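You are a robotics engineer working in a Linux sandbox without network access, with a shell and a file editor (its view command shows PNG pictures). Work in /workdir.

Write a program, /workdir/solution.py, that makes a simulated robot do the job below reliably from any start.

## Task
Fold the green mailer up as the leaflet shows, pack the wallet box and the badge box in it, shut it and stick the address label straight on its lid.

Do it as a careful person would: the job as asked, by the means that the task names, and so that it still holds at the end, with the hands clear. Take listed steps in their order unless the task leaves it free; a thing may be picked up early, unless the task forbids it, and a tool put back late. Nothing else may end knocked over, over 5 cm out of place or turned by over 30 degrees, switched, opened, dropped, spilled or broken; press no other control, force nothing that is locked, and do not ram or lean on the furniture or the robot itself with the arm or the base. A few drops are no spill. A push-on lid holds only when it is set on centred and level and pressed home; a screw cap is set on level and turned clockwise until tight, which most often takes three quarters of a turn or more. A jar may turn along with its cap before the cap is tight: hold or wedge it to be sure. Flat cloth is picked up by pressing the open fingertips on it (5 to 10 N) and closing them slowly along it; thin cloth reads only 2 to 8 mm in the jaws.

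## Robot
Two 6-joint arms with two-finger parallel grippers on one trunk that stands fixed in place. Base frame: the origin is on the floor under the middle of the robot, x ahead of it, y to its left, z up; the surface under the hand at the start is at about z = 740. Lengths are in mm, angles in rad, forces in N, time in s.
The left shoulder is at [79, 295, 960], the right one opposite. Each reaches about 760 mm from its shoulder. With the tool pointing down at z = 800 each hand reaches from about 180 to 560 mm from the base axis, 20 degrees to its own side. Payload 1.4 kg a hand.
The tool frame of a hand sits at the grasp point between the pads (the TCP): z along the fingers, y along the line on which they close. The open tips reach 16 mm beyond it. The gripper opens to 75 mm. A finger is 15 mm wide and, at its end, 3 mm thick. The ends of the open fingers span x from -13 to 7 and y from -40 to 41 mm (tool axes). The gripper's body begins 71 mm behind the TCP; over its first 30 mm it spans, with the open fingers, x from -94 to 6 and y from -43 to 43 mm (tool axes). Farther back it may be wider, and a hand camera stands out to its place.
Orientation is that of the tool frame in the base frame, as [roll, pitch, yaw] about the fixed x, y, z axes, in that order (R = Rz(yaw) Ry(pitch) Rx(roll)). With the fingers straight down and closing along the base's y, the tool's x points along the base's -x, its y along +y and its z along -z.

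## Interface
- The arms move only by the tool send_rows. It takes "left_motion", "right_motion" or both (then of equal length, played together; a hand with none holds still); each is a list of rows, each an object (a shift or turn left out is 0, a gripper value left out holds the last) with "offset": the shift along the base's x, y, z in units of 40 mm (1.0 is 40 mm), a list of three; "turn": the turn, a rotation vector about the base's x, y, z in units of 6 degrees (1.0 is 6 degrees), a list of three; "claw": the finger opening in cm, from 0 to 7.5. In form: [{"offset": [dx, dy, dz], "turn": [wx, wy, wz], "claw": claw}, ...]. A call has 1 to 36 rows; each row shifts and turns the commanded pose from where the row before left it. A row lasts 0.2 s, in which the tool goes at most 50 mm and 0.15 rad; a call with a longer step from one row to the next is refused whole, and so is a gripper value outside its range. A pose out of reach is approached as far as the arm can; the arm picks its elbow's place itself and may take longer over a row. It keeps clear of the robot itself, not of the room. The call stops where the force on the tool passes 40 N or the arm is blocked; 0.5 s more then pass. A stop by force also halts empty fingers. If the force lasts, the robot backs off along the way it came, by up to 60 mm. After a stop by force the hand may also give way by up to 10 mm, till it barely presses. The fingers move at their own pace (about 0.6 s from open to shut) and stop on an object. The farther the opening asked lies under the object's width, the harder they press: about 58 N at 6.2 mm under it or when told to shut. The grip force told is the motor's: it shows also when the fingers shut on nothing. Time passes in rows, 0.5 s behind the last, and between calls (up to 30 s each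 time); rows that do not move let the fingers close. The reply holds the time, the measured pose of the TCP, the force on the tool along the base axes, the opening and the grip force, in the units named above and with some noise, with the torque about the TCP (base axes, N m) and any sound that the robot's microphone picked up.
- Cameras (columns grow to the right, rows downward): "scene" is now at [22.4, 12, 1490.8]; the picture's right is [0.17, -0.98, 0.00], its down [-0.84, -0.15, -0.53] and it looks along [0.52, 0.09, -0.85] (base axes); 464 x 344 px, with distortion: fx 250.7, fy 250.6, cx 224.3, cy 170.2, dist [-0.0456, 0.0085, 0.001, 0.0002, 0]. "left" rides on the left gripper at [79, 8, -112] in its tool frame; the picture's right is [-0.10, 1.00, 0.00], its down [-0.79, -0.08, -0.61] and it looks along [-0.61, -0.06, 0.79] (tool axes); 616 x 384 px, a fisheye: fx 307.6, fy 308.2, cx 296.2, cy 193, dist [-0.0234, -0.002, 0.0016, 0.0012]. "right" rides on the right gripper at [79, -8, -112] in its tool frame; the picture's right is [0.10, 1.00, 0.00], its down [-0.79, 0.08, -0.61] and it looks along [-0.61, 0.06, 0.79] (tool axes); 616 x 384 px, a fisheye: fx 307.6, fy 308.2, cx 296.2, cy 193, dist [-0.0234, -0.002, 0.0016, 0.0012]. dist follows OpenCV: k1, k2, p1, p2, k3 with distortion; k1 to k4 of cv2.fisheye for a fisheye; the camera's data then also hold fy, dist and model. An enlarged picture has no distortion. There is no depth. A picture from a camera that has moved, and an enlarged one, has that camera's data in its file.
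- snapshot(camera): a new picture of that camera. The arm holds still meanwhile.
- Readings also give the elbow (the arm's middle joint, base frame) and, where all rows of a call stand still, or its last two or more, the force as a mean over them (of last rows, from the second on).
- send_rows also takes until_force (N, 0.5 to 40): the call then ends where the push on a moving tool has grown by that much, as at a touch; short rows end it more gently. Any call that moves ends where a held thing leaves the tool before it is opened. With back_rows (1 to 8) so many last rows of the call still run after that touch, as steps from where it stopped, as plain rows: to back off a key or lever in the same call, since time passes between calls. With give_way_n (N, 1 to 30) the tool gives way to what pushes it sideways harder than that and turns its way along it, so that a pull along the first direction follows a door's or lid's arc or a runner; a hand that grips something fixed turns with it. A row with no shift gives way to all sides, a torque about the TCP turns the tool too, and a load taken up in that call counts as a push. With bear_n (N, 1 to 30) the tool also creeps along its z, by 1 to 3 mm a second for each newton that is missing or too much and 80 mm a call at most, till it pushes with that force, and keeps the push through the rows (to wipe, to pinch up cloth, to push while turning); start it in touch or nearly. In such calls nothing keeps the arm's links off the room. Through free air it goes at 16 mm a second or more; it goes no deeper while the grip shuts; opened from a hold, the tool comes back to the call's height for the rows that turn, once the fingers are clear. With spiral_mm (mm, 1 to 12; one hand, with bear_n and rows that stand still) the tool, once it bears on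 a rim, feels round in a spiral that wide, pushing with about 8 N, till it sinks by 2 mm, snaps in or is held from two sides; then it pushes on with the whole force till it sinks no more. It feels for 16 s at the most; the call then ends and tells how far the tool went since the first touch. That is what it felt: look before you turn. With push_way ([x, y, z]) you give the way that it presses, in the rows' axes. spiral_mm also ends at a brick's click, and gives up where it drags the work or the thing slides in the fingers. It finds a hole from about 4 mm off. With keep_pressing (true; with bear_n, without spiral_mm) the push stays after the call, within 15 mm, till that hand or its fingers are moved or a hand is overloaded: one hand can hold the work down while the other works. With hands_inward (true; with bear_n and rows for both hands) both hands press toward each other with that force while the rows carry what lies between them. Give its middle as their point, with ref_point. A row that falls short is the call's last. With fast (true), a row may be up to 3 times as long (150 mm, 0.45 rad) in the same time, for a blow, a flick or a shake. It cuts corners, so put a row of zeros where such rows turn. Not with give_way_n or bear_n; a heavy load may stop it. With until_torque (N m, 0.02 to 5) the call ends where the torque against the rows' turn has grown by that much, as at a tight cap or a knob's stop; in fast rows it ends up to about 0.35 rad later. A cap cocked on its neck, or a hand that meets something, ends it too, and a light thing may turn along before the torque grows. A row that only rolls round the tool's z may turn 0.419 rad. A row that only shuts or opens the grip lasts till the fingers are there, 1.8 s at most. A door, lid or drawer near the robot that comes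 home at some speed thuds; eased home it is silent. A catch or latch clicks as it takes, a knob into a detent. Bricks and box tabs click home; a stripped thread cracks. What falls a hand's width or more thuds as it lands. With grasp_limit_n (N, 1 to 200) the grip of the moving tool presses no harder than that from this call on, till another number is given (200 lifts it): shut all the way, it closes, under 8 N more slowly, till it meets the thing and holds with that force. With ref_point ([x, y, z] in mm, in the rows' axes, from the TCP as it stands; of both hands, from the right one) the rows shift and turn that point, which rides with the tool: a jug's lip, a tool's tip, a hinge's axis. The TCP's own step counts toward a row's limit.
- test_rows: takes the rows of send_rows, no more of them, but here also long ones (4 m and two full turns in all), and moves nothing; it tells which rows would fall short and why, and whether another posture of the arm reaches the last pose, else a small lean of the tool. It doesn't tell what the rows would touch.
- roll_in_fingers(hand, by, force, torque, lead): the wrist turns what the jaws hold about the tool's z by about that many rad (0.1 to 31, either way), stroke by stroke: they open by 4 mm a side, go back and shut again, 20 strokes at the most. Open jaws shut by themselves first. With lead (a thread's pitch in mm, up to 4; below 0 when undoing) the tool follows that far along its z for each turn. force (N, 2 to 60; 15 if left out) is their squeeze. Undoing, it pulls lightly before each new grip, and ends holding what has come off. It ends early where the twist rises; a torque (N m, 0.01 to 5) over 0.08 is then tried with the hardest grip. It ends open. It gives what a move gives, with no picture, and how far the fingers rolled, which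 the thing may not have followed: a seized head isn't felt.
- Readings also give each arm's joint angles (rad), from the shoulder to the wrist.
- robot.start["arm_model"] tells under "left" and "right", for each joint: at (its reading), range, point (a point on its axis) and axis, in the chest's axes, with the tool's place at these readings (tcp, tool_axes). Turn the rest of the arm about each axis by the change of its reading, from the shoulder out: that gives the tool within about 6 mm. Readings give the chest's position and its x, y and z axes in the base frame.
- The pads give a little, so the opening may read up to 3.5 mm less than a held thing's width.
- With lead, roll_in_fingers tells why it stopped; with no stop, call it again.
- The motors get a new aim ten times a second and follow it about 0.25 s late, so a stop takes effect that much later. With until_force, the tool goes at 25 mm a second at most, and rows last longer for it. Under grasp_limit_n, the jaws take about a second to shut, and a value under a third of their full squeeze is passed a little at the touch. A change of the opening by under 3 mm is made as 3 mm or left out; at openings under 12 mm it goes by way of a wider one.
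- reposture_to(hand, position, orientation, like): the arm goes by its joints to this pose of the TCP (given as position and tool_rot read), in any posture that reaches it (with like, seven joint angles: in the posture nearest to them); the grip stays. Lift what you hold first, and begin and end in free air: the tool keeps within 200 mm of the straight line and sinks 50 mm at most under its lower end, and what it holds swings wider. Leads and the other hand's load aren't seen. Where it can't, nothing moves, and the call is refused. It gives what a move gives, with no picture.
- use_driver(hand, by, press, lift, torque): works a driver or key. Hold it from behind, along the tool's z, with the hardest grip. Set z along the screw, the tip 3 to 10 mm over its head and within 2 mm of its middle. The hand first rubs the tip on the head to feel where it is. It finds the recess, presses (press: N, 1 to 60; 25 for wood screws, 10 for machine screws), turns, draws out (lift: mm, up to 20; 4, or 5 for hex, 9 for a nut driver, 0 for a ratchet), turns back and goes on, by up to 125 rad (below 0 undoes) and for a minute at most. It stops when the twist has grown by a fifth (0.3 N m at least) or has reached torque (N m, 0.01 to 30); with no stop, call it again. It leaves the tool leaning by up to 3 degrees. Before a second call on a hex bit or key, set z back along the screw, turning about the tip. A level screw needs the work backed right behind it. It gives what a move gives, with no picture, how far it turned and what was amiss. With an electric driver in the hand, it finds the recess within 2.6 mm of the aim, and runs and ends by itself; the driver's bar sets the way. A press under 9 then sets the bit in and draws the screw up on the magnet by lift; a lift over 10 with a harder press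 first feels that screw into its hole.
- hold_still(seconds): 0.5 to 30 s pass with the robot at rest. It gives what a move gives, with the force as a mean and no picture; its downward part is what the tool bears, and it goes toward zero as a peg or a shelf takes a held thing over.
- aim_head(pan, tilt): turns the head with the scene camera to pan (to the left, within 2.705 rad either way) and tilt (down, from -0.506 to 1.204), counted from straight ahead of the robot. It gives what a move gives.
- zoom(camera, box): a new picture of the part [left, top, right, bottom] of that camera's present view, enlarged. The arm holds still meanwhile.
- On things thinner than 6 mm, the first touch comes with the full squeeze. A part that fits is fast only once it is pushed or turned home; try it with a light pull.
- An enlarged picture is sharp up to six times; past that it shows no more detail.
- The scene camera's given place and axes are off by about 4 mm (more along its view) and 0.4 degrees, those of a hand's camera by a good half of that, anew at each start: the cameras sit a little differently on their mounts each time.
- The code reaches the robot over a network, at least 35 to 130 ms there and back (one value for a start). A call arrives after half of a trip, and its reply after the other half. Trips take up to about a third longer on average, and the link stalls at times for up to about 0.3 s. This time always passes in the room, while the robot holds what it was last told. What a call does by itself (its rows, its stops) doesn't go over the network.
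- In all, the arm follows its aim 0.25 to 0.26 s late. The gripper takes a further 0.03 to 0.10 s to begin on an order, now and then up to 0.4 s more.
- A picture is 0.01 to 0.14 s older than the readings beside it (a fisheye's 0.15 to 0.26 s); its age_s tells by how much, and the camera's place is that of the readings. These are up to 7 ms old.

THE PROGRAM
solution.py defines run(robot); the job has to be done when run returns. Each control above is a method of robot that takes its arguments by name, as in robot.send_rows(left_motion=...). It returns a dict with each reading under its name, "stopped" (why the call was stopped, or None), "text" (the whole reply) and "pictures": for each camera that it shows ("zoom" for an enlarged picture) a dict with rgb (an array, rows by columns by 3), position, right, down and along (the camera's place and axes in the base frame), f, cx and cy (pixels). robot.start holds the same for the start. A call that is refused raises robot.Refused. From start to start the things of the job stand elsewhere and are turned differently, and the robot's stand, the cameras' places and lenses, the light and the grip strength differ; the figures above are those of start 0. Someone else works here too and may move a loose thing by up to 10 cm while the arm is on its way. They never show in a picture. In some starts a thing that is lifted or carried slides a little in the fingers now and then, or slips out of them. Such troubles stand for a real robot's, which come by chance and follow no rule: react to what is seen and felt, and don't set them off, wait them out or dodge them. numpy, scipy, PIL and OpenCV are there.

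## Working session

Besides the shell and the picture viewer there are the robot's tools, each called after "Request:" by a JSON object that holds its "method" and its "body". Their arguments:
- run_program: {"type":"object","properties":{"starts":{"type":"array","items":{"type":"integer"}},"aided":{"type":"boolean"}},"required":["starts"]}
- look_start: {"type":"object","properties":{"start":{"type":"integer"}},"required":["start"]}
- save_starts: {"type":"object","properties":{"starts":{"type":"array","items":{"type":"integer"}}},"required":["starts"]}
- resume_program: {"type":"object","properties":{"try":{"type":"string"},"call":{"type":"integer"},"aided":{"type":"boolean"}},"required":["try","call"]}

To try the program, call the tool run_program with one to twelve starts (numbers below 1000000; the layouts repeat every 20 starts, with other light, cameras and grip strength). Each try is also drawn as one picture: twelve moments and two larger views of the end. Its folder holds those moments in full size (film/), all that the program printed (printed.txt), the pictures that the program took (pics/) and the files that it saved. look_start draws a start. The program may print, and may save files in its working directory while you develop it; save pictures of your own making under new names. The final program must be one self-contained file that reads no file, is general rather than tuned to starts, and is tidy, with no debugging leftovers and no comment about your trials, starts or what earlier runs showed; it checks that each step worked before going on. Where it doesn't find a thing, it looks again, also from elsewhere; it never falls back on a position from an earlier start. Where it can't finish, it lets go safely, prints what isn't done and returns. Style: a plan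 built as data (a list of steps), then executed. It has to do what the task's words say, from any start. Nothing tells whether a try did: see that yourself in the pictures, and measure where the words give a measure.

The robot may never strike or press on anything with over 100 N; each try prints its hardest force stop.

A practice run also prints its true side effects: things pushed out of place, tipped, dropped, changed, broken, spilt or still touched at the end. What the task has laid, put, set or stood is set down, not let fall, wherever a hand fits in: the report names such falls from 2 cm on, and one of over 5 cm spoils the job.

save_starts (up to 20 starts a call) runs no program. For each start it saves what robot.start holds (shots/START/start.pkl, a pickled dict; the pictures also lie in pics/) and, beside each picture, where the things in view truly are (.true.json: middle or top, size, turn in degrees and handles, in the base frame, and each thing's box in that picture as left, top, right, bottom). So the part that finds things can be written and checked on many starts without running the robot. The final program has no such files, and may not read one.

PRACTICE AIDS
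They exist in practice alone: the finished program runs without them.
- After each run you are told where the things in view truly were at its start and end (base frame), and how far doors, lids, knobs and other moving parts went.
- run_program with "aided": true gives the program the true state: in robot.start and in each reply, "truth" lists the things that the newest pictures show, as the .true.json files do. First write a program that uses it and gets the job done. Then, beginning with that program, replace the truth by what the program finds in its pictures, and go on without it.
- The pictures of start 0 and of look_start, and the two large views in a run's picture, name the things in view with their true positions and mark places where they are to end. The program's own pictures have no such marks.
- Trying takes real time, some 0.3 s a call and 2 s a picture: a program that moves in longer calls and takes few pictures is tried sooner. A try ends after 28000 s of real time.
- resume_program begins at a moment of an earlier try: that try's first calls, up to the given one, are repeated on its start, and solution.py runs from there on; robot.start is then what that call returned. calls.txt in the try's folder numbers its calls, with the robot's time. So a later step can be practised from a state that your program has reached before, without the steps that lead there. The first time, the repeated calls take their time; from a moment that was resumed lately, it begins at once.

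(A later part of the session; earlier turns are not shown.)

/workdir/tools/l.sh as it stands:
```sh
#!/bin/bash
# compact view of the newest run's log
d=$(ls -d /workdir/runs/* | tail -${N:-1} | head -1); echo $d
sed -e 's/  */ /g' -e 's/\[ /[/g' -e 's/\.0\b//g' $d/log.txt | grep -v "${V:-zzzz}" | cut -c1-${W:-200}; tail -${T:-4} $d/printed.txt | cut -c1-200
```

Request:
{"method": "resume_program", "body": {"try": "070_start14", "call": 289, "aided": true}}

```text
start 14: the program ran to its end; ended at 983 s after 51 calls; force stops 0; side effects: none; picture: runs/073_start14/film.png
truly, at the start (base frame, mm): green mailer middle [406.0, 57.0, 741.0], turned -88.0 degrees; wallet box middle [450.0, 349.0, 749.0], turned -94.0 degrees; green mailer inside top [410.0, 58.0, 743.0], turned -88.0 degrees; badge box middle [563.0, 351.0, 748.0], turned -160.0 degrees; address label middle [511.0, -311.0, 815.0], turned -75.0 degrees; green mailer right front ear middle [331.0, -48.0, 741.0], turned to -0.0 degrees (shut 90.0, open 0.0); green mailer front wall middle [326.0, 54.0, 741.0], turned to 0.0 degrees (shut 90.0, open 0.0); green mailer right outer wall middle [410.0, -56.0, 741.0], turned to -0.0 degrees (shut 90.0, open 0.0); green mailer right wall top middle [412.0, -88.0, 741.0], turned to -0.0 degrees (shut 90.0, open 0.0); green mailer right inner wall middle [413.0, -120.0, 741.0], turned to -0.0 degrees (shut 90.0, open 0.0); green mailer right back ear middle [490.0, -42.0, 741.0], turned to 0.0 degrees (shut 90.0, open 0.0); green mailer left front ear middle [323.0, 157.0, 741.0], turned to -0.0 degrees (shut 90.0, open 0.0); green mailer back wall middle [487.0, 60.0, 741.0], turned to -0.0 degrees (shut 90.0, open 0.0);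 green mailer left outer wall middle [402.0, 170.0, 741.0], turned to -0.0 degrees (shut 90.0, open 0.0); green mailer left wall top middle [401.0, 203.0, 741.0], turned to -0.0 degrees (shut 90.0, open 0.0); green mailer right lid wing middle [570.0, -30.0, 741.0], turned to 0.0 degrees (shut 90.0, open 0.0)
truly, at the end (base frame, mm): green mailer middle [429.0, 36.0, 742.0], turned -95.0 degrees; wallet box middle [450.0, 349.0, 749.0], turned -94.0 degrees; green mailer inside top [433.0, 35.0, 743.0], turned -95.0 degrees; badge box middle [563.0, 351.0, 748.0], turned -160.0 degrees; address label middle [511.0, -311.0, 815.0], turned -75.0 degrees; label feeder middle [550.0, -301.0, 777.0], turned -75.0 degrees; green mailer left lid wing middle [489.0, 124.0, 851.0], turned to 2.8 degrees (shut 90.0, open 0.0); green mailer left wall top middle [436.0, 116.0, 800.0], turned to 94.9 degrees (shut 90.0, open 0.0); green mailer left outer wall middle [436.0, 119.0, 771.0], turned to 89.5 degrees (shut 90.0, open 0.0); green mailer left inner wall middle [435.0, 112.0, 771.0], turned to 84.3 degrees (shut 90.0, open 0.0); green mailer right lid wing middle [474.0, -62.0, 851.0], turned to 0.0 degrees (shut 90.0, open 0.0); green mailer left back ear middle [465.0, 113.0, 770.0], turned to 89.4 degrees (shut 90.0, open 0.0); green mailer right wall top middle [422.0, -44.0, 801.0], turned to 80.4 degrees (shut 90.0, open 0.0); green mailer right front ear middle [393.0, -42.0, 770.0], turned to 89.4 degrees (shut 90.0, open 0.0); green mailer right outer wall middle [422.0, -47.0, 771.0], turned to 89.6 degrees (shut 90.0, open 0.0); green mailer right inner wall middle [422.0, -40.0, 773.0], turned to 98.8 degrees (shut 90.0, open 0.0)
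truly, parts that move: green mailer right front ear turns from 90 (shut) to 0 (open) degrees: -0 at the start, -0 to 147.4 on the way, 89.4 at the end; green mailer front wall turns from 90 (shut) to 0 (open) degrees: 0 at the start, 0 to 89.1 on the way, 89.1 at the end; green mailer right outer wall turns from 90 (shut) to 0 (open) degrees: -0 at the start, -0 to 90.4 on the way, 89.6 at the end; green mailer right wall top turns from 90 (shut) to 0 (open) degrees: -0 at the start, -0.3 to 98.4 on the way, 80.4 at the end; green mailer right inner wall turns from 90 (shut) to 0 (open) degrees: -0 at the start, -0 to 109.4 on the way, 98.8 at the end; green mailer right back ear turns from 90 (shut) to 0 (open) degrees: 0 at the start, 0 to 152.8 on the way, 89.4 at the end; green mailer left front ear turns from 90 (shut) to 0 (open) degrees: -0 at the start, -0 to -0 on the way, -0 at the end; green mailer back wall turns from 90 (shut) to 0 (open) degrees: -0 at the start, -0 to 89 on the way, 89 at the end
```

```bash
cd /workdir && W=130 tools/l.sh
```

```text
/workdir/runs/073_start14
== rs0
 need close the right side 0.9 cpu 0.4
 need bear on the left side 0.64 cpu 0.4
 need push the right ears in 0.58 cpu 0.5
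293 tuck_ r 106,1,23 m1,-1,0 f-1,0,-1 w54 LBE=89 LIW=86 LLW=2 LOW=90 LWT=92 M=[424,16,741]-95 RBE=63 RFE=76 RIW=17 t0
294 tuck_ r 85,4,25 m0,-4,-2 f-1,0,-1 w34 M=[424,16,742]-95 RBE=99 RFE=97
295 tuck_ r 67,3,25 m4,-3,-2 f-2,1,-1 w34 BW=88 RBE=128 RFE=122
296 tuck_ r 50,2,27 m7,-2,-4 f-2,1,-1 w50 FW=88 RBE=151 RFE=147
298 tuck_ r 93,0,19 m-2,1,4 f2,-1,2 w37 M=[425,17,741]-95 RBE=91 RFE=87 RIW=17
299 tuck_ r 99,3,49 m-2,-3,4 f2,-1,3 w43 
301 close r 212,6,4 m1,-6,1 f0,0,0 w0 BW=88 FW=88
302 close r 198,3,2 m-4,-3,3 f0,0,0 w0 RIW=18 RWT=0
303 close r 194,1,10 m-4,-1,8 f3,-1,2 w0 M=[425,17,742]-95 RIW=21 ROW=2 RWT=2
304 close r 186,1,31 m-3,-1,6 f2,-1,2 w0 LBE=90 RIW=24 ROW=9 RWT=4
305 close r 174,0,51 m-7,0,9 f1,-1,1 w20 LBE=89 M=[425,16,742]-95 RIW=32 ROW=23 RWT=9
306 close r 148,3,65 m-4,-3,5 f2,-1,2 w52 M=[425,17,742]-95 RBE=91 RFE=87 ROW=51
307 close r 114,3,67 m-5,-3,3 f-1,0,-2 w72 M=[425,17,741]-95 RFE=88 RIW=27 ROW=81 RWT=6
308 close r 81,5,62 m-8,-5,3 f-2,1,-2 w63 RFE=90 RIW=37 ROW=90 RWT=30
309 close r 74,6,54 m-7,-6,4 f0,0,-1 w57 RIW=38 RWT=54
310 close r 80,3,62 m-3,-3,4 f1,-1,1 w20 RFE=91 RIW=32 RWT=50
 ! 311 ['stopped in row 3 (right hand): the held thing left the tool; the commanded pose is now the measured one']
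312 move l -61,-1,60 m-1,1,5 f-1,0,-15 w0 LIW=84 LOW=89 LWT=94 M=[430,24,741]-94 RFE=89 RIW=23 ROW=87 RWT=61
312 move r 75,7,63 m2,-7,-2 f2,-3,-1 w16 
312 close r 75,7,63 m2,-7,-2 f2,-3,-1 w16 
313 close r 72,6,59 m5,-6,-2 f0,-2,-6 w16 RIW=26 ROW=90 RWT=72
315 close r 66,-1,49 m7,1,1 f0,-1,0 w25 M=[430,25,741]-94 RIW=29 RWT=94
316 close r 59,-4,36 m9,4,2 f0,0,0 w36 FW=88 RBE=90 RIW=35 ROW=89 RWT=98
317 close r 65,-11,12 m3,11,13 f0,0,0 w36 RBE=89 RIW=61
318 close r 65,-11,4 m4,11,12 f0,1,-2 w33 M=[430,24,741]-94 RIW=62
319 close r 67,-9,7 m6,9,10 f1,0,4 w24 LWT=95 M=[430,24,743]-94 RIW=79 ROW=88 RWT=86 t1
 ! 320 ['stopped in row 3 (right hand): the held thing left the tool; the commanded pose is now the measured one']
321 move l -65,1,59 m2,-1,6 f1,0,-15 w0 LIW=83 M=[431,24,747]-93 RIW=103 ROW=89 RWT=71 t4
321 move r 72,-6,16 m5,6,5 f2,0,3 w15 
321 close r 72,-6,16 m5,6,5 f2,0,3 w15 
322 close r 75,-8,14 m4,8,11 f2,-1,6 w9 M=[430,23,745]-94 RIW=109 RWT=70 t3
324 close r 75,-9,10 m4,9,8 f1,0,-1 w9 M=[430,22,744]-95 RIW=108 RWT=72 t2
325 close r 75,-9,6 m4,9,10 f1,0,-3 w9 LIW=84 M=[429,22,741]-95 RIW=107 RWT=73 t0
326 close r 84,-10,6 m-5,10,9 f0,0,0 w27 M=[429,22,742]-95 RIW=103 RWT=76
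327 close r 85,-7,7 m-6,7,9 f0,0,0 w27 RIW=102 RWT=77
328 close r 83,2,89 m-4,-2,3 f0,-1,2 w27 M=[430,22,742]-95 RIW=101
329 clear r 87,-16,127 m-5,-4,1 f0,-1,2 w43 BW=88 FW=88
331 clear l -96,1,82 m6,0,11 f0,0,2 w0 M=[429,36,742]-95 RIW=101
332 trave l -389,-181,210 m7,6,10 f1,-1,10 w0 RFE=89 ROW=89
SEEN FW=88 BW=87? LFE=90? LBE=89 LOW=91 LWT=89(95) LIW=89(84) RFE=84(90) RBE=85? ROW=90 RWT=94(78) RIW=85? [430. 32.] -95 [429, 36
saved rs0 at call 335
== rp
 need bear on the right side 0.75 cpu 4.5
 ! 337 ['heard: click']
338 clear r 93,-3,101 m-2,2,3 f0,0,1 w0 BW=89 FW=89 LWT=94 RBE=89 RIW=98 RWT=80
SEEN FW=89? BW=88? LFE=90? LBE=89 LOW=91 LWT=89(95) LIW=89(84) RFE=84(89) RBE=81? ROW=90 RWT=89(80) RIW=89(99) [430. 32.] -95 [429
saved rp at call 340
```

```bash
cd /workdir; ls; wc -l dev/*.py tools/*
```

```text
__pycache__
dev
pics
runs
shots
solution.py
start0
tools
   446 dev/a_core.py
   378 dev/a_core_v1.py
   155 dev/b_blank.py
   200 dev/c_model.py
   109 dev/c_sight.py
    42 dev/cal_dev.py
   169 dev/d_hands.py
    51 dev/dbg.py
    24 dev/e1.py
    33 dev/e10.py
    37 dev/e11.py
    14 dev/e12.py
    40 dev/e13.py
    29 dev/e14.py
     7 dev/e15.py
     8 dev/e16.py
    25 dev/e17.py
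     9 dev/e18.py
    20 dev/e19.py
    34 dev/e2.py
    13 dev/e20.py
    17 dev/e21.py
     8 dev/e22.py
     3 dev/e23.py
    25 dev/e24.py
    12 dev/e25.py
    11 dev/e26.py
    25 dev/e27.py
    19 dev/e28.py
    11 dev/e29.py
    27 dev/e3.py
     5 dev/e30.py
    51 dev/e4.py
    30 dev/e5.py
    36 dev/e6.py
    34 dev/e7.py
    25 dev/e8.py
    24 dev/e9.py
   348 dev/e_fold.py
    29 dev/kin0.py
    55 dev/lib0.py
    66 dev/old_bear.py
    13 dev/old_clamp.py
    68 dev/x_dev.py
    27 dev/x_help.py
     2 tools/b.sh
     2 tools/build.sh
    57 tools/calfit.py
    61 tools/calgls.py
    40 tools/calmodel.py
    52 tools/dry.py
     8 tools/env.py
    15 tools/fric.py
    13 tools/geom.py
     4 tools/l.sh
    16 tools/mont.py
    24 tools/rect.py
    11 tools/t3.py
  3117 total
```

```bash
cd /workdir; cat dev/a_core.py
```

```text
import re
from typing import NamedTuple

import numpy as np
import cv2
from scipy.sparse.csgraph import dijkstra
from scipy.spatial.distance import cdist
from scipy.spatial.transform import Rotation

SIDES = ("left", "right")
TABLE = 740.0
UP = np.array([0.0, 0.0, 1.0])
TIP = np.array([1.5, 0.0, 16.0])


class Trouble(Exception):
    """A step could not be done or did not work."""


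# ---------------------------------------------------------------- poses

def unit(v):
    v = np.asarray(v, float)
    return v / np.linalg.norm(v, axis=-1, keepdims=True)


def spin(axis, angle):
    """Rotation matrices about a unit axis (rad)."""
    x, y, z = axis
    k, angle = np.array([[0, -z, y], [z, 0, -x], [-y, x, 0]]), np.asarray(angle)[..., None, None]
    return np.eye(3) + np.sin(angle) * k + (1 - np.cos(angle)) * (k @ k)


def turn(axis, degrees):
    return spin(unit(axis), np.radians(degrees))


def from_vector(v):
    size = np.linalg.norm(v)
    return spin(np.asarray(v) / size, size) if size > 1e-12 else np.eye(3)


def to_vector(rot):
    return cv2.Rodrigues(np.ascontiguousarray(rot))[0].ravel() if np.trace(rot) < 2.9 else \
        np.array([rot[2, 1] - rot[1, 2], rot[0, 2] - rot[2, 0], rot[1, 0] - rot[0, 1]]) \
        * (0.5 + (3 - np.trace(rot)) / 12)


def pose(place=(0, 0, 0), rot=np.eye(3)):
    t = np.zeros(np.broadcast_shapes(np.shape(place)[:-1], np.shape(rot)[:-2]) + (4, 4))
    t[..., :3, :3], t[..., :3, 3], t[..., 3, 3] = rot, place, 1
    return t


def holding(rot, own, place):
    """The poses with these rotations that put a point of their own at a place."""
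    return pose(place - (rot @ np.asarray(own, float)[..., None])[..., 0], rot)


def about(point, axis, degrees):
    """The motion that turns about a line."""
    return holding(turn(axis, degrees), point, point)


def flat(x, y, yaw, z=TABLE):
    return pose((x, y, z), turn(UP, yaw))


def yaw_of(t):
    return np.degrees(np.arctan2(t[1, 0], t[0, 0]))


def wrap(degrees, period=360.0):
    return (degrees + period / 2) % period - period / 2


def inv(t):
    return holding(np.swapaxes(t[..., :3, :3], -1, -2), t[..., :3, 3], 0)


def carry(t, points):
    points = np.asarray(points, float)
    shift = t[..., :3, 3] if points.ndim == 1 or t.ndim == 2 else t[..., None, :3, 3]
    return points @ np.swapaxes(t[..., :3, :3], -1, -2) + shift


def gap(a, b):
    """Shift and turn that take pose a to pose b."""
    return np.r_[b[:3, 3] - a[:3, 3], to_vector(b[:3, :3] @ a[:3, :3].T)]


def nudged(t, d):
    return pose(t[:3, 3] + d[:3], from_vector(d[3:]) @ t[:3, :3])


def pointing(along=-UP, face=(-1, 0, 0)):
    """Tool rotations from the way the fingers point and the way the camera side faces."""
    z = unit(along)
    x = unit(face - (face * z).sum(-1, keepdims=True) * z)
    return np.stack(np.broadcast_arrays(x, np.cross(z, x), z), -1)


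def hand(tip, along=-UP, face=(-1, 0, 0)):
    return holding(pointing(along, face), TIP, tip)


def raised(t, height):
    return pose((0, 0, height)) @ t


# ---------------------------------------------------------------- one arm

class Arm:
    """Kinematics of one arm, with what is known of its joint errors and friction."""

    JOINTS = [0, 1, 3, 4, 5, 6]
    LINKS, CRANK, WRIST = (20.0, 264.0, 252.14, 74.1), np.radians(13.77), np.array([-44.0, 0.0, -166.3])
    STIFFNESS = np.array([80, 80, 80, 10, 10, 10]) * 1000.0
    PLAY = np.radians([0.23, 0.13, 0.14, 0.15, 0.16, 0.27])
    DROOP = np.radians([0, 0, 0, 0.28, 0.12, 0.08])
    # The errors: joint offsets (6), the foot's shift and turn (6), the camera mount's (6), the amount of play.
    USUAL = np.r_[np.zeros(18), 1.0]
    SPREAD = np.r_[np.radians([0.8, 0.8, 0.8, 2.5, 1.5, 3]), 4, 4, 2.5, np.radians([0.45, 0.45, 0.01]),
                   [1.0] * 3, np.radians([0.15] * 3), 0.35]

    def __init__(self, start, side):
        model, chest = start["arm_model"][side], np.array(start["chest position"])
        self.side = side
        self.sign = 1 if side == "left" else -1
        self.zero = np.array(model["at"])[self.JOINTS]
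        self.limits = np.array(model["range"])[self.JOINTS]
        self.points = np.array(model["point"])[self.JOINTS] + chest
        self.axes = np.array([unit(a) for a in np.array(model["axis"])[self.JOINTS]])
        self.home = pose(model["tcp"] + chest, Rotation.from_matrix(np.transpose(model["tool_axes"])).as_matrix())
        joints = self.chain(np.zeros(6))[1]
        self.shoulder = np.r_[joints[0, :2], joints[1, 2]]
        self.errors = self.USUAL.copy()
        self.lag = np.radians([[0.35, 0.85, 0.75, 0.8, 0.65, 0.4]] * 2)
        self.way = np.zeros(6)
        self.command, self.adrift = None, False
        self.read(start)
        self.restart()
        self.mount = inv(self.reading) @ View(start["pictures"][side]).pose

    def read(self, reply):
        rot = Rotation.from_euler("xyz", reply[self.side + "_tool_rot"]).as_matrix()
        self.reading = pose(reply[self.side + "_position"], rot)
        self.q = self.solve(self.reading)[0]
        self.command = self.reading if self.command is None else self.command
        self.wound = self.solve(self.command)[0] - self.q
        self.slack = np.tanh(self.wound / (0.6 * self.lag.mean(0)))
        self.width = reply[self.side + "_width"]
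        self.posture = list(reply[self.side + "_joint angles"])
        self.felt = np.array(reply[self.side + "_contact_force"])

    def chain(self, q):
        """The tool's pose, and a point and the direction of each joint's axis."""
        rot, shift = np.eye(3), np.zeros(3)
        points, axes = np.empty((6, 3)), np.empty((6, 3))
        for i in range(6):
            points[i], axes[i] = rot @ self.points[i] + shift, rot @ self.axes[i]
            rot = rot @ spin(self.axes[i], q[i] - self.zero[i])
            shift = points[i] - rot @ self.points[i]
        return pose(shift, rot) @ self.home, points, axes

    def solve(self, target):
        """Joint angles for tool poses, and how far (rad) they stay from their ends."""
        x, z = target[..., :3, 0], target[..., :3, 2]
        wrist = carry(target, self.WRIST) - self.shoulder
        heading = np.arctan2(wrist[..., 1], wrist[..., 0])
        out = np.stack([np.cos(heading), np.sin(heading), 0 * heading], -1)
        pitch = np.arctan2((z * out).sum(-1), z[..., 2]) % (2 * np.pi)
        swing = np.arccos(np.clip(self.sign * (z * np.cross(out, UP)).sum(-1), -1, 1))
        under = np.cos(pitch)[..., None] * out - np.sin(pitch)[..., None] * UP
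        roll = np.arctan2(self.sign * (x * np.cross(under, z)).sum(-1), (x * under).sum(-1))
        offset, upper, fore, last = self.LINKS
        r = np.hypot(wrist[..., 0], wrist[..., 1]) - offset - last * np.sin(pitch)
        h = wrist[..., 2] - last * np.cos(pitch)
        bend = np.arccos(np.clip((r * r + h * h - upper**2 - fore**2) / (2 * upper * fore), -1, 1))
        lean = np.arctan2(r, h) - np.arctan2(fore * np.sin(bend), upper + fore * np.cos(bend))
        q = np.stack([-self.sign * heading, lean, bend + self.CRANK, pitch - lean - bend - self.CRANK, swing, roll], -1)
        return q, np.minimum(np.minimum(q - self.limits[:, 0], self.limits[:, 1] - q).min(-1), bend - 0.3)

    def forward(self, q):
        """Tool poses for joint angles, and the places of shoulder, elbow, knuckle, wrist and wrist motor."""
        out = np.stack([np.cos(q[..., 0]), -self.sign * np.sin(q[..., 0]), 0 * q[..., 0]], -1)

        def link(pitch):
            return np.sin(pitch)[..., None] * out + np.cos(pitch)[..., None] * UP

        pitch, swing, roll = q[..., 1:4].sum(-1), q[..., 4:5], self.sign * q[..., 5:6]
        under = link(pitch + np.pi / 2)
        steps = [out, link(q[..., 1]), link(q[..., 1] + q[..., 2] - self.CRANK), link(pitch), under]
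        joints = self.shoulder + np.cumsum(np.stack(steps, -2) * np.r_[self.LINKS, -55][:, None], -2)
        z = np.sin(swing) * link(pitch) + self.sign * np.cos(swing) * np.cross(out, UP)
        rot = pointing(z, np.cos(roll) * under + np.sin(roll) * np.cross(under, z))
        return holding(rot, self.WRIST, joints[..., 3, :]), joints

    def weight(self, q):
        """Rough gravity torque on each joint (N m)."""
        tool, points, axes = self.chain(q)
        masses = np.array([1.3, 1.0, 0.45, 0.4, 0.7])[:, None]
        middles = np.vstack([(points[1:4] + points[2:5]) / 2, points[5], carry(tool, (-35, 0, -95))])
        levers = [((middles[max(j - 1, 0):] - points[j]) * masses[max(j - 1, 0):]).sum(0) for j in range(6)]
        return (axes * np.cross(levers, (0, 0, -0.00981))).sum(1)

    def true_joints(self, q, slack, errors):
        return q + errors[:6] + self.DROOP * np.tanh(self.weight(q) / 0.1) - errors[18] * self.PLAY * slack

    def foot(self, errors):
        """The motion from where the arm is said to be mounted to where it is."""
        return nudged(pose(self.points[0]), errors[6:12]) @ pose(-self.points[0])

    def true_tool(self, q, slack, errors):
        return self.foot(errors) @ self.chain(self.true_joints(q, slack, errors))[0]

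    def tool(self):
        """Where the tool truly is."""
        return self.true_tool(self.q, self.slack, self.errors)

    def tip(self):
        return carry(self.tool(), TIP)

    def lens(self, errors=None):
        """The camera's pose in the tool frame."""
        return nudged(self.mount, (self.errors if errors is None else errors)[12:18])

    def miss(self):
        """From where the fingertips are to where they are wanted."""
        return carry(self.aim, TIP) - self.tip()

    def push(self):
        """The force that the fingertips exert, from how far the joints are wound up."""
        wound = self.wound - np.clip(self.wound, -self.lag[0], self.lag[1]) * 0.9
        tool, points, axes = self.chain(self.q)
        levers = np.cross(axes, carry(tool, TIP) - points)
        return np.linalg.lstsq(levers / self.STIFFNESS[:, None], wound, rcond=None)[0]

    def row(self, target, force):
        """The row that takes the tool to a true pose, allowing for friction, play and a wanted push."""
        q, room = self.solve(inv(self.foot(self.errors)) @ target)
        if room < -0.25:
            raise Trouble(f"the {self.side} hand can't reach {np.round(target[:3, 3])}")
        self.way = np.clip(self.way + (q - self.aim_q) / np.radians(0.15), -1, 1)
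        self.aim, self.aim_q, self.wanted = target, q, force
        wind = self.way * np.where(self.way > 0, self.lag[1], self.lag[0]) + self.load
        tool, points, axes = self.chain(q)
        wind += np.cross(axes, carry(tool, TIP) - points) @ force / self.STIFFNESS
        motors = 2 * q - self.true_joints(q, np.tanh(wind / (0.6 * self.lag.mean(0))), self.errors) + wind
        motors = np.clip(motors, self.limits[:, 0] + 0.02, self.limits[:, 1] - 0.02)
        step = gap(self.command, self.chain(motors)[0])
        step /= max(1, np.linalg.norm(step[:3]) / 49, np.linalg.norm(step[3:]) / 0.148)
        self.command = nudged(self.command, step)
        return {"offset": (step[:3] / 40).tolist(), "turn": (np.degrees(step[3:]) / 6).tolist()}

    def learn_friction(self):
        """After a move through free air: note how far each joint trails."""
        trail = self.wound - self.load
        for j in np.flatnonzero(np.abs(self.way) == 1):
            k = int(self.way[j] > 0)
            self.lag[k, j] += 0.3 * (np.clip(trail[j] * self.way[j], 0, 0.03) - self.lag[k, j])

    def restart(self):
        """Plan on from where the tool is."""
        self.aim_q = self.true_joints(self.q, self.slack, self.errors)
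        self.aim = self.tool()
        self.load, self.wanted, self.claw = np.zeros(6), np.zeros(3), self.width


# ---------------------------------------------------------------- pictures

class View:
    """A picture with its camera."""

    def __init__(self, picture):
        self.rgb = np.asarray(picture["rgb"])
        axes = np.column_stack([picture["right"], picture["down"], picture["along"]])
        self.pose = pose(picture["position"], Rotation.from_matrix(axes).as_matrix())
        self.focal = np.array([picture["f"], picture.get("fy", picture["f"])], float)
        self.centre = np.array([picture["cx"], picture["cy"]], float)
        self.model, self.dist = picture.get("model"), picture.get("dist")
        self.hidden = np.zeros(self.rgb.shape[:2], np.uint8)

    def project(self, points, camera=None):
        q = carry(inv(self.pose if camera is None else camera), points)
        d = self.dist
        if self.model == "fisheye":
            r = np.hypot(q[..., 0], q[..., 1]) + 1e-9
            t = np.minimum(np.arctan2(r, q[..., 2]), 1.6)
            xy = q[..., :2] * (t * (1 + d[0] * t**2 + d[1] * t**4 + d[2] * t**6 + d[3] * t**8) / r)[..., None]
        else:
            xy = q[..., :2] / np.maximum(q[..., 2:], 1.0)
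            if self.model == "radial":
                x, y = xy[..., 0], xy[..., 1]
                r2 = x * x + y * y
                k = 1 + d[0] * r2 + d[1] * r2**2 + d[4] * r2**3
                xy = np.stack([x * k + 2 * d[2] * x * y + d[3] * (r2 + 2 * x * x),
                               y * k + d[2] * (r2 + 2 * y * y) + 2 * d[3] * x * y], -1)
        return xy * self.focal + self.centre

    def colours(self, blur=0.7):
        """The picture as floats, with what the hands hide blanked out."""
        image = cv2.GaussianBlur(self.rgb.astype(np.float32), (0, 0), blur)
        image[self.hidden > 0] = np.nan
        return image

    def from_above(self, frame, xs, ys, z=0.0):
        """The picture laid out on a plane of a frame; rows follow ys and columns xs."""
        x, y = np.meshgrid(xs, ys)
        return sample(self.colours(), self.project(carry(frame, np.stack([x, y, 0 * x + z], -1))))


def sample(image, at):
    at = np.clip(at, -9, 9999).astype(np.float32)
    return cv2.remap(image, at[..., 0], at[..., 1], cv2.INTER_LINEAR,
                     borderMode=cv2.BORDER_CONSTANT, borderValue=(np.nan,) * 4)


def greenness(image):
    return (image[..., 1] - image[..., 0]) / (image.sum(-1) + 30)


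# ---------------------------------------------------------------- both arms

class Mark(NamedTuple):
    """A tool pose to go to, with the opening and the push wanted there and the least rows to take."""
    tool: np.ndarray
    claw: float = None
    force: tuple = (0, 0, 0)
    rows: int = 1
    gradual: bool = False


class Rig:
    """Moves the arms along true poses and takes pictures."""

    def __init__(self, robot):
        self.robot = robot
        self.arms = {side: Arm(robot.start, side) for side in SIDES}
        self.heard = ""
        self.scene_error = np.eye(4)

    def note(self, reply):
        for arm in self.arms.values():
            if arm.side + "_position" in reply:
                arm.read(reply)
        self.heard += "".join(line for line in reply["text"].lower().splitlines() if "click" in line)
        return reply

    def move(self, paths, step=30.0, slips=0, **options):
        """Take each named hand through its marks, at most step mm a row; the hands reach their marks together.

        A call ends where something slides out of the jaws; so many slips are part of the move, which then goes on."""
        paths = {side: [mark if isinstance(mark, Mark) else Mark(mark) for mark in path]
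                 for side, path in paths.items()}
        rows, states, heading_for = {side: [] for side in paths}, {side: [] for side in paths}, []
        for index, marks in enumerate(zip(*paths.values())):
            legs = [(self.arms[side], mark) for side, mark in zip(paths, marks)]
            shifts = [gap(arm.aim @ pose(TIP), mark.tool @ pose(TIP)) for arm, mark in legs]
            count = max(max(np.linalg.norm(d[:3]) / step, np.linalg.norm(d[3:]) / min(0.11, step / 150), mark.rows)
                        for d, (_, mark) in zip(shifts, legs))
            shares = np.linspace(0, 1, int(np.ceil(count)) + 1)[1:]
            heading_for += [index] * len(shares)
            for d, (arm, mark) in zip(shifts, legs):
                tip, force, claw = arm.aim @ pose(TIP), arm.wanted, arm.claw
                for share in shares:
                    row = arm.row(nudged(tip, d * share) @ pose(-TIP), force + (mark.force - force) * share)
                    if mark.claw is not None:
                        arm.claw = claw + (mark.claw - claw) * (share if mark.gradual else 1)
                        row["claw"] = arm.claw / 10
                    rows[arm.side].append(row)
                    states[arm.side].append((arm.command, arm.aim, arm.aim_q, arm.wanted))
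        for first in range(0, len(heading_for), 36):
            motions = {side + "_motion": rows[side][first:first + 36] for side in rows}
            reply = self.note(self.robot.send_rows(**motions, **options))
            short = re.search(r"out of reach.*?row (\d+).*", reply["text"])
            if short and not reply["stopped"]:
                for side in paths:
                    arm = self.arms[side]
                    arm.command, arm.aim, arm.aim_q, arm.wanted = states[side][first + int(short[1]) - 1]
                    arm.adrift = True
                    arm.read(reply)
                raise Trouble("a move went " + short[0])
            if reply["stopped"]:
                holds = {side: Mark(arm.aim, force=arm.wanted, rows=4) for side, arm in self.arms.items()}
                for arm in self.arms.values():
                    arm.command, arm.adrift = arm.reading, True
                    arm.read(reply)
                    arm.restart()
                slip = re.search(r"row (\d+).*left the tool", reply["stopped"])
                if not (slip and slips):
                    raise Trouble("a move was " + reply["stopped"])
                rest = {side: path[heading_for[first + int(slip[1]) - 1]:] for side, path in paths.items()}
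                count = len(next(iter(rest.values())))
                return self.move({side: [hold] * count for side, hold in holds.items()} | rest, step, slips - 1, **options)

    def anchor(self, side):
        """In free air: a stop leaves the commanded pose unknown, so name one."""
        arm = self.arms[side]
        try:
            reply = self.robot.reposture_to(
                hand=side, position=arm.reading[:3, 3].tolist(), like=arm.posture,
                orientation=Rotation.from_matrix(arm.reading[:3, :3]).as_euler("xyz").tolist())
        except self.robot.Refused:
            return
        arm.command, arm.adrift = arm.reading, False
        self.note(reply)
        arm.restart()

    def wait(self, seconds):
        self.note(self.robot.hold_still(seconds=seconds))

    def settle(self, side, within=1.2, tries=3):
        """In free air: bring the fingertips closer to their aim."""
        arm = self.arms[side]
        for _ in range(tries):
            if np.linalg.norm(arm.miss()) < within:
                break
            short = arm.aim_q - arm.true_joints(arm.q, arm.slack, arm.errors)
            turn_back = (np.abs(short) > np.radians(0.12)) & (short * arm.way <= 0)
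            arm.way[turn_back] = np.sign(short[turn_back]) * 0.8
            arm.load = np.where(turn_back, 0, arm.load + short * (short * arm.way > 0))
            self.move({side: [arm.aim]})

    def look(self, camera):
        view = View(self.note(self.robot.snapshot(camera=camera))["pictures"][camera])
        if camera == "scene":
            view.pose = self.scene_error @ view.pose
        else:
            view.pose = self.arms[camera].tool() @ self.arms[camera].lens()
        return view

    def zoom(self, camera, view, points, margin=6):
        """An enlarged picture of the part of a view that holds the points."""
        at, size = view.project(points), np.array(view.rgb.shape[1::-1], float)
        low, high = at.min(0) - margin, at.max(0) + margin
        half = size * np.clip(((high - low) / size).max(), 1 / 6, 1) / 2
        middle = np.clip((low + high) / 2, half, size - half)
        reply = self.robot.zoom(camera=camera, box=np.r_[middle - half, middle + half].tolist())
        close = View(reply["pictures"]["zoom"])
        if camera == "scene":
            close.pose = self.scene_error @ close.pose
        else:
            arm = self.arms[camera]
            close.pose = arm.tool() @ arm.lens() @ inv(arm.reading @ arm.mount) @ close.pose
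        return close
```

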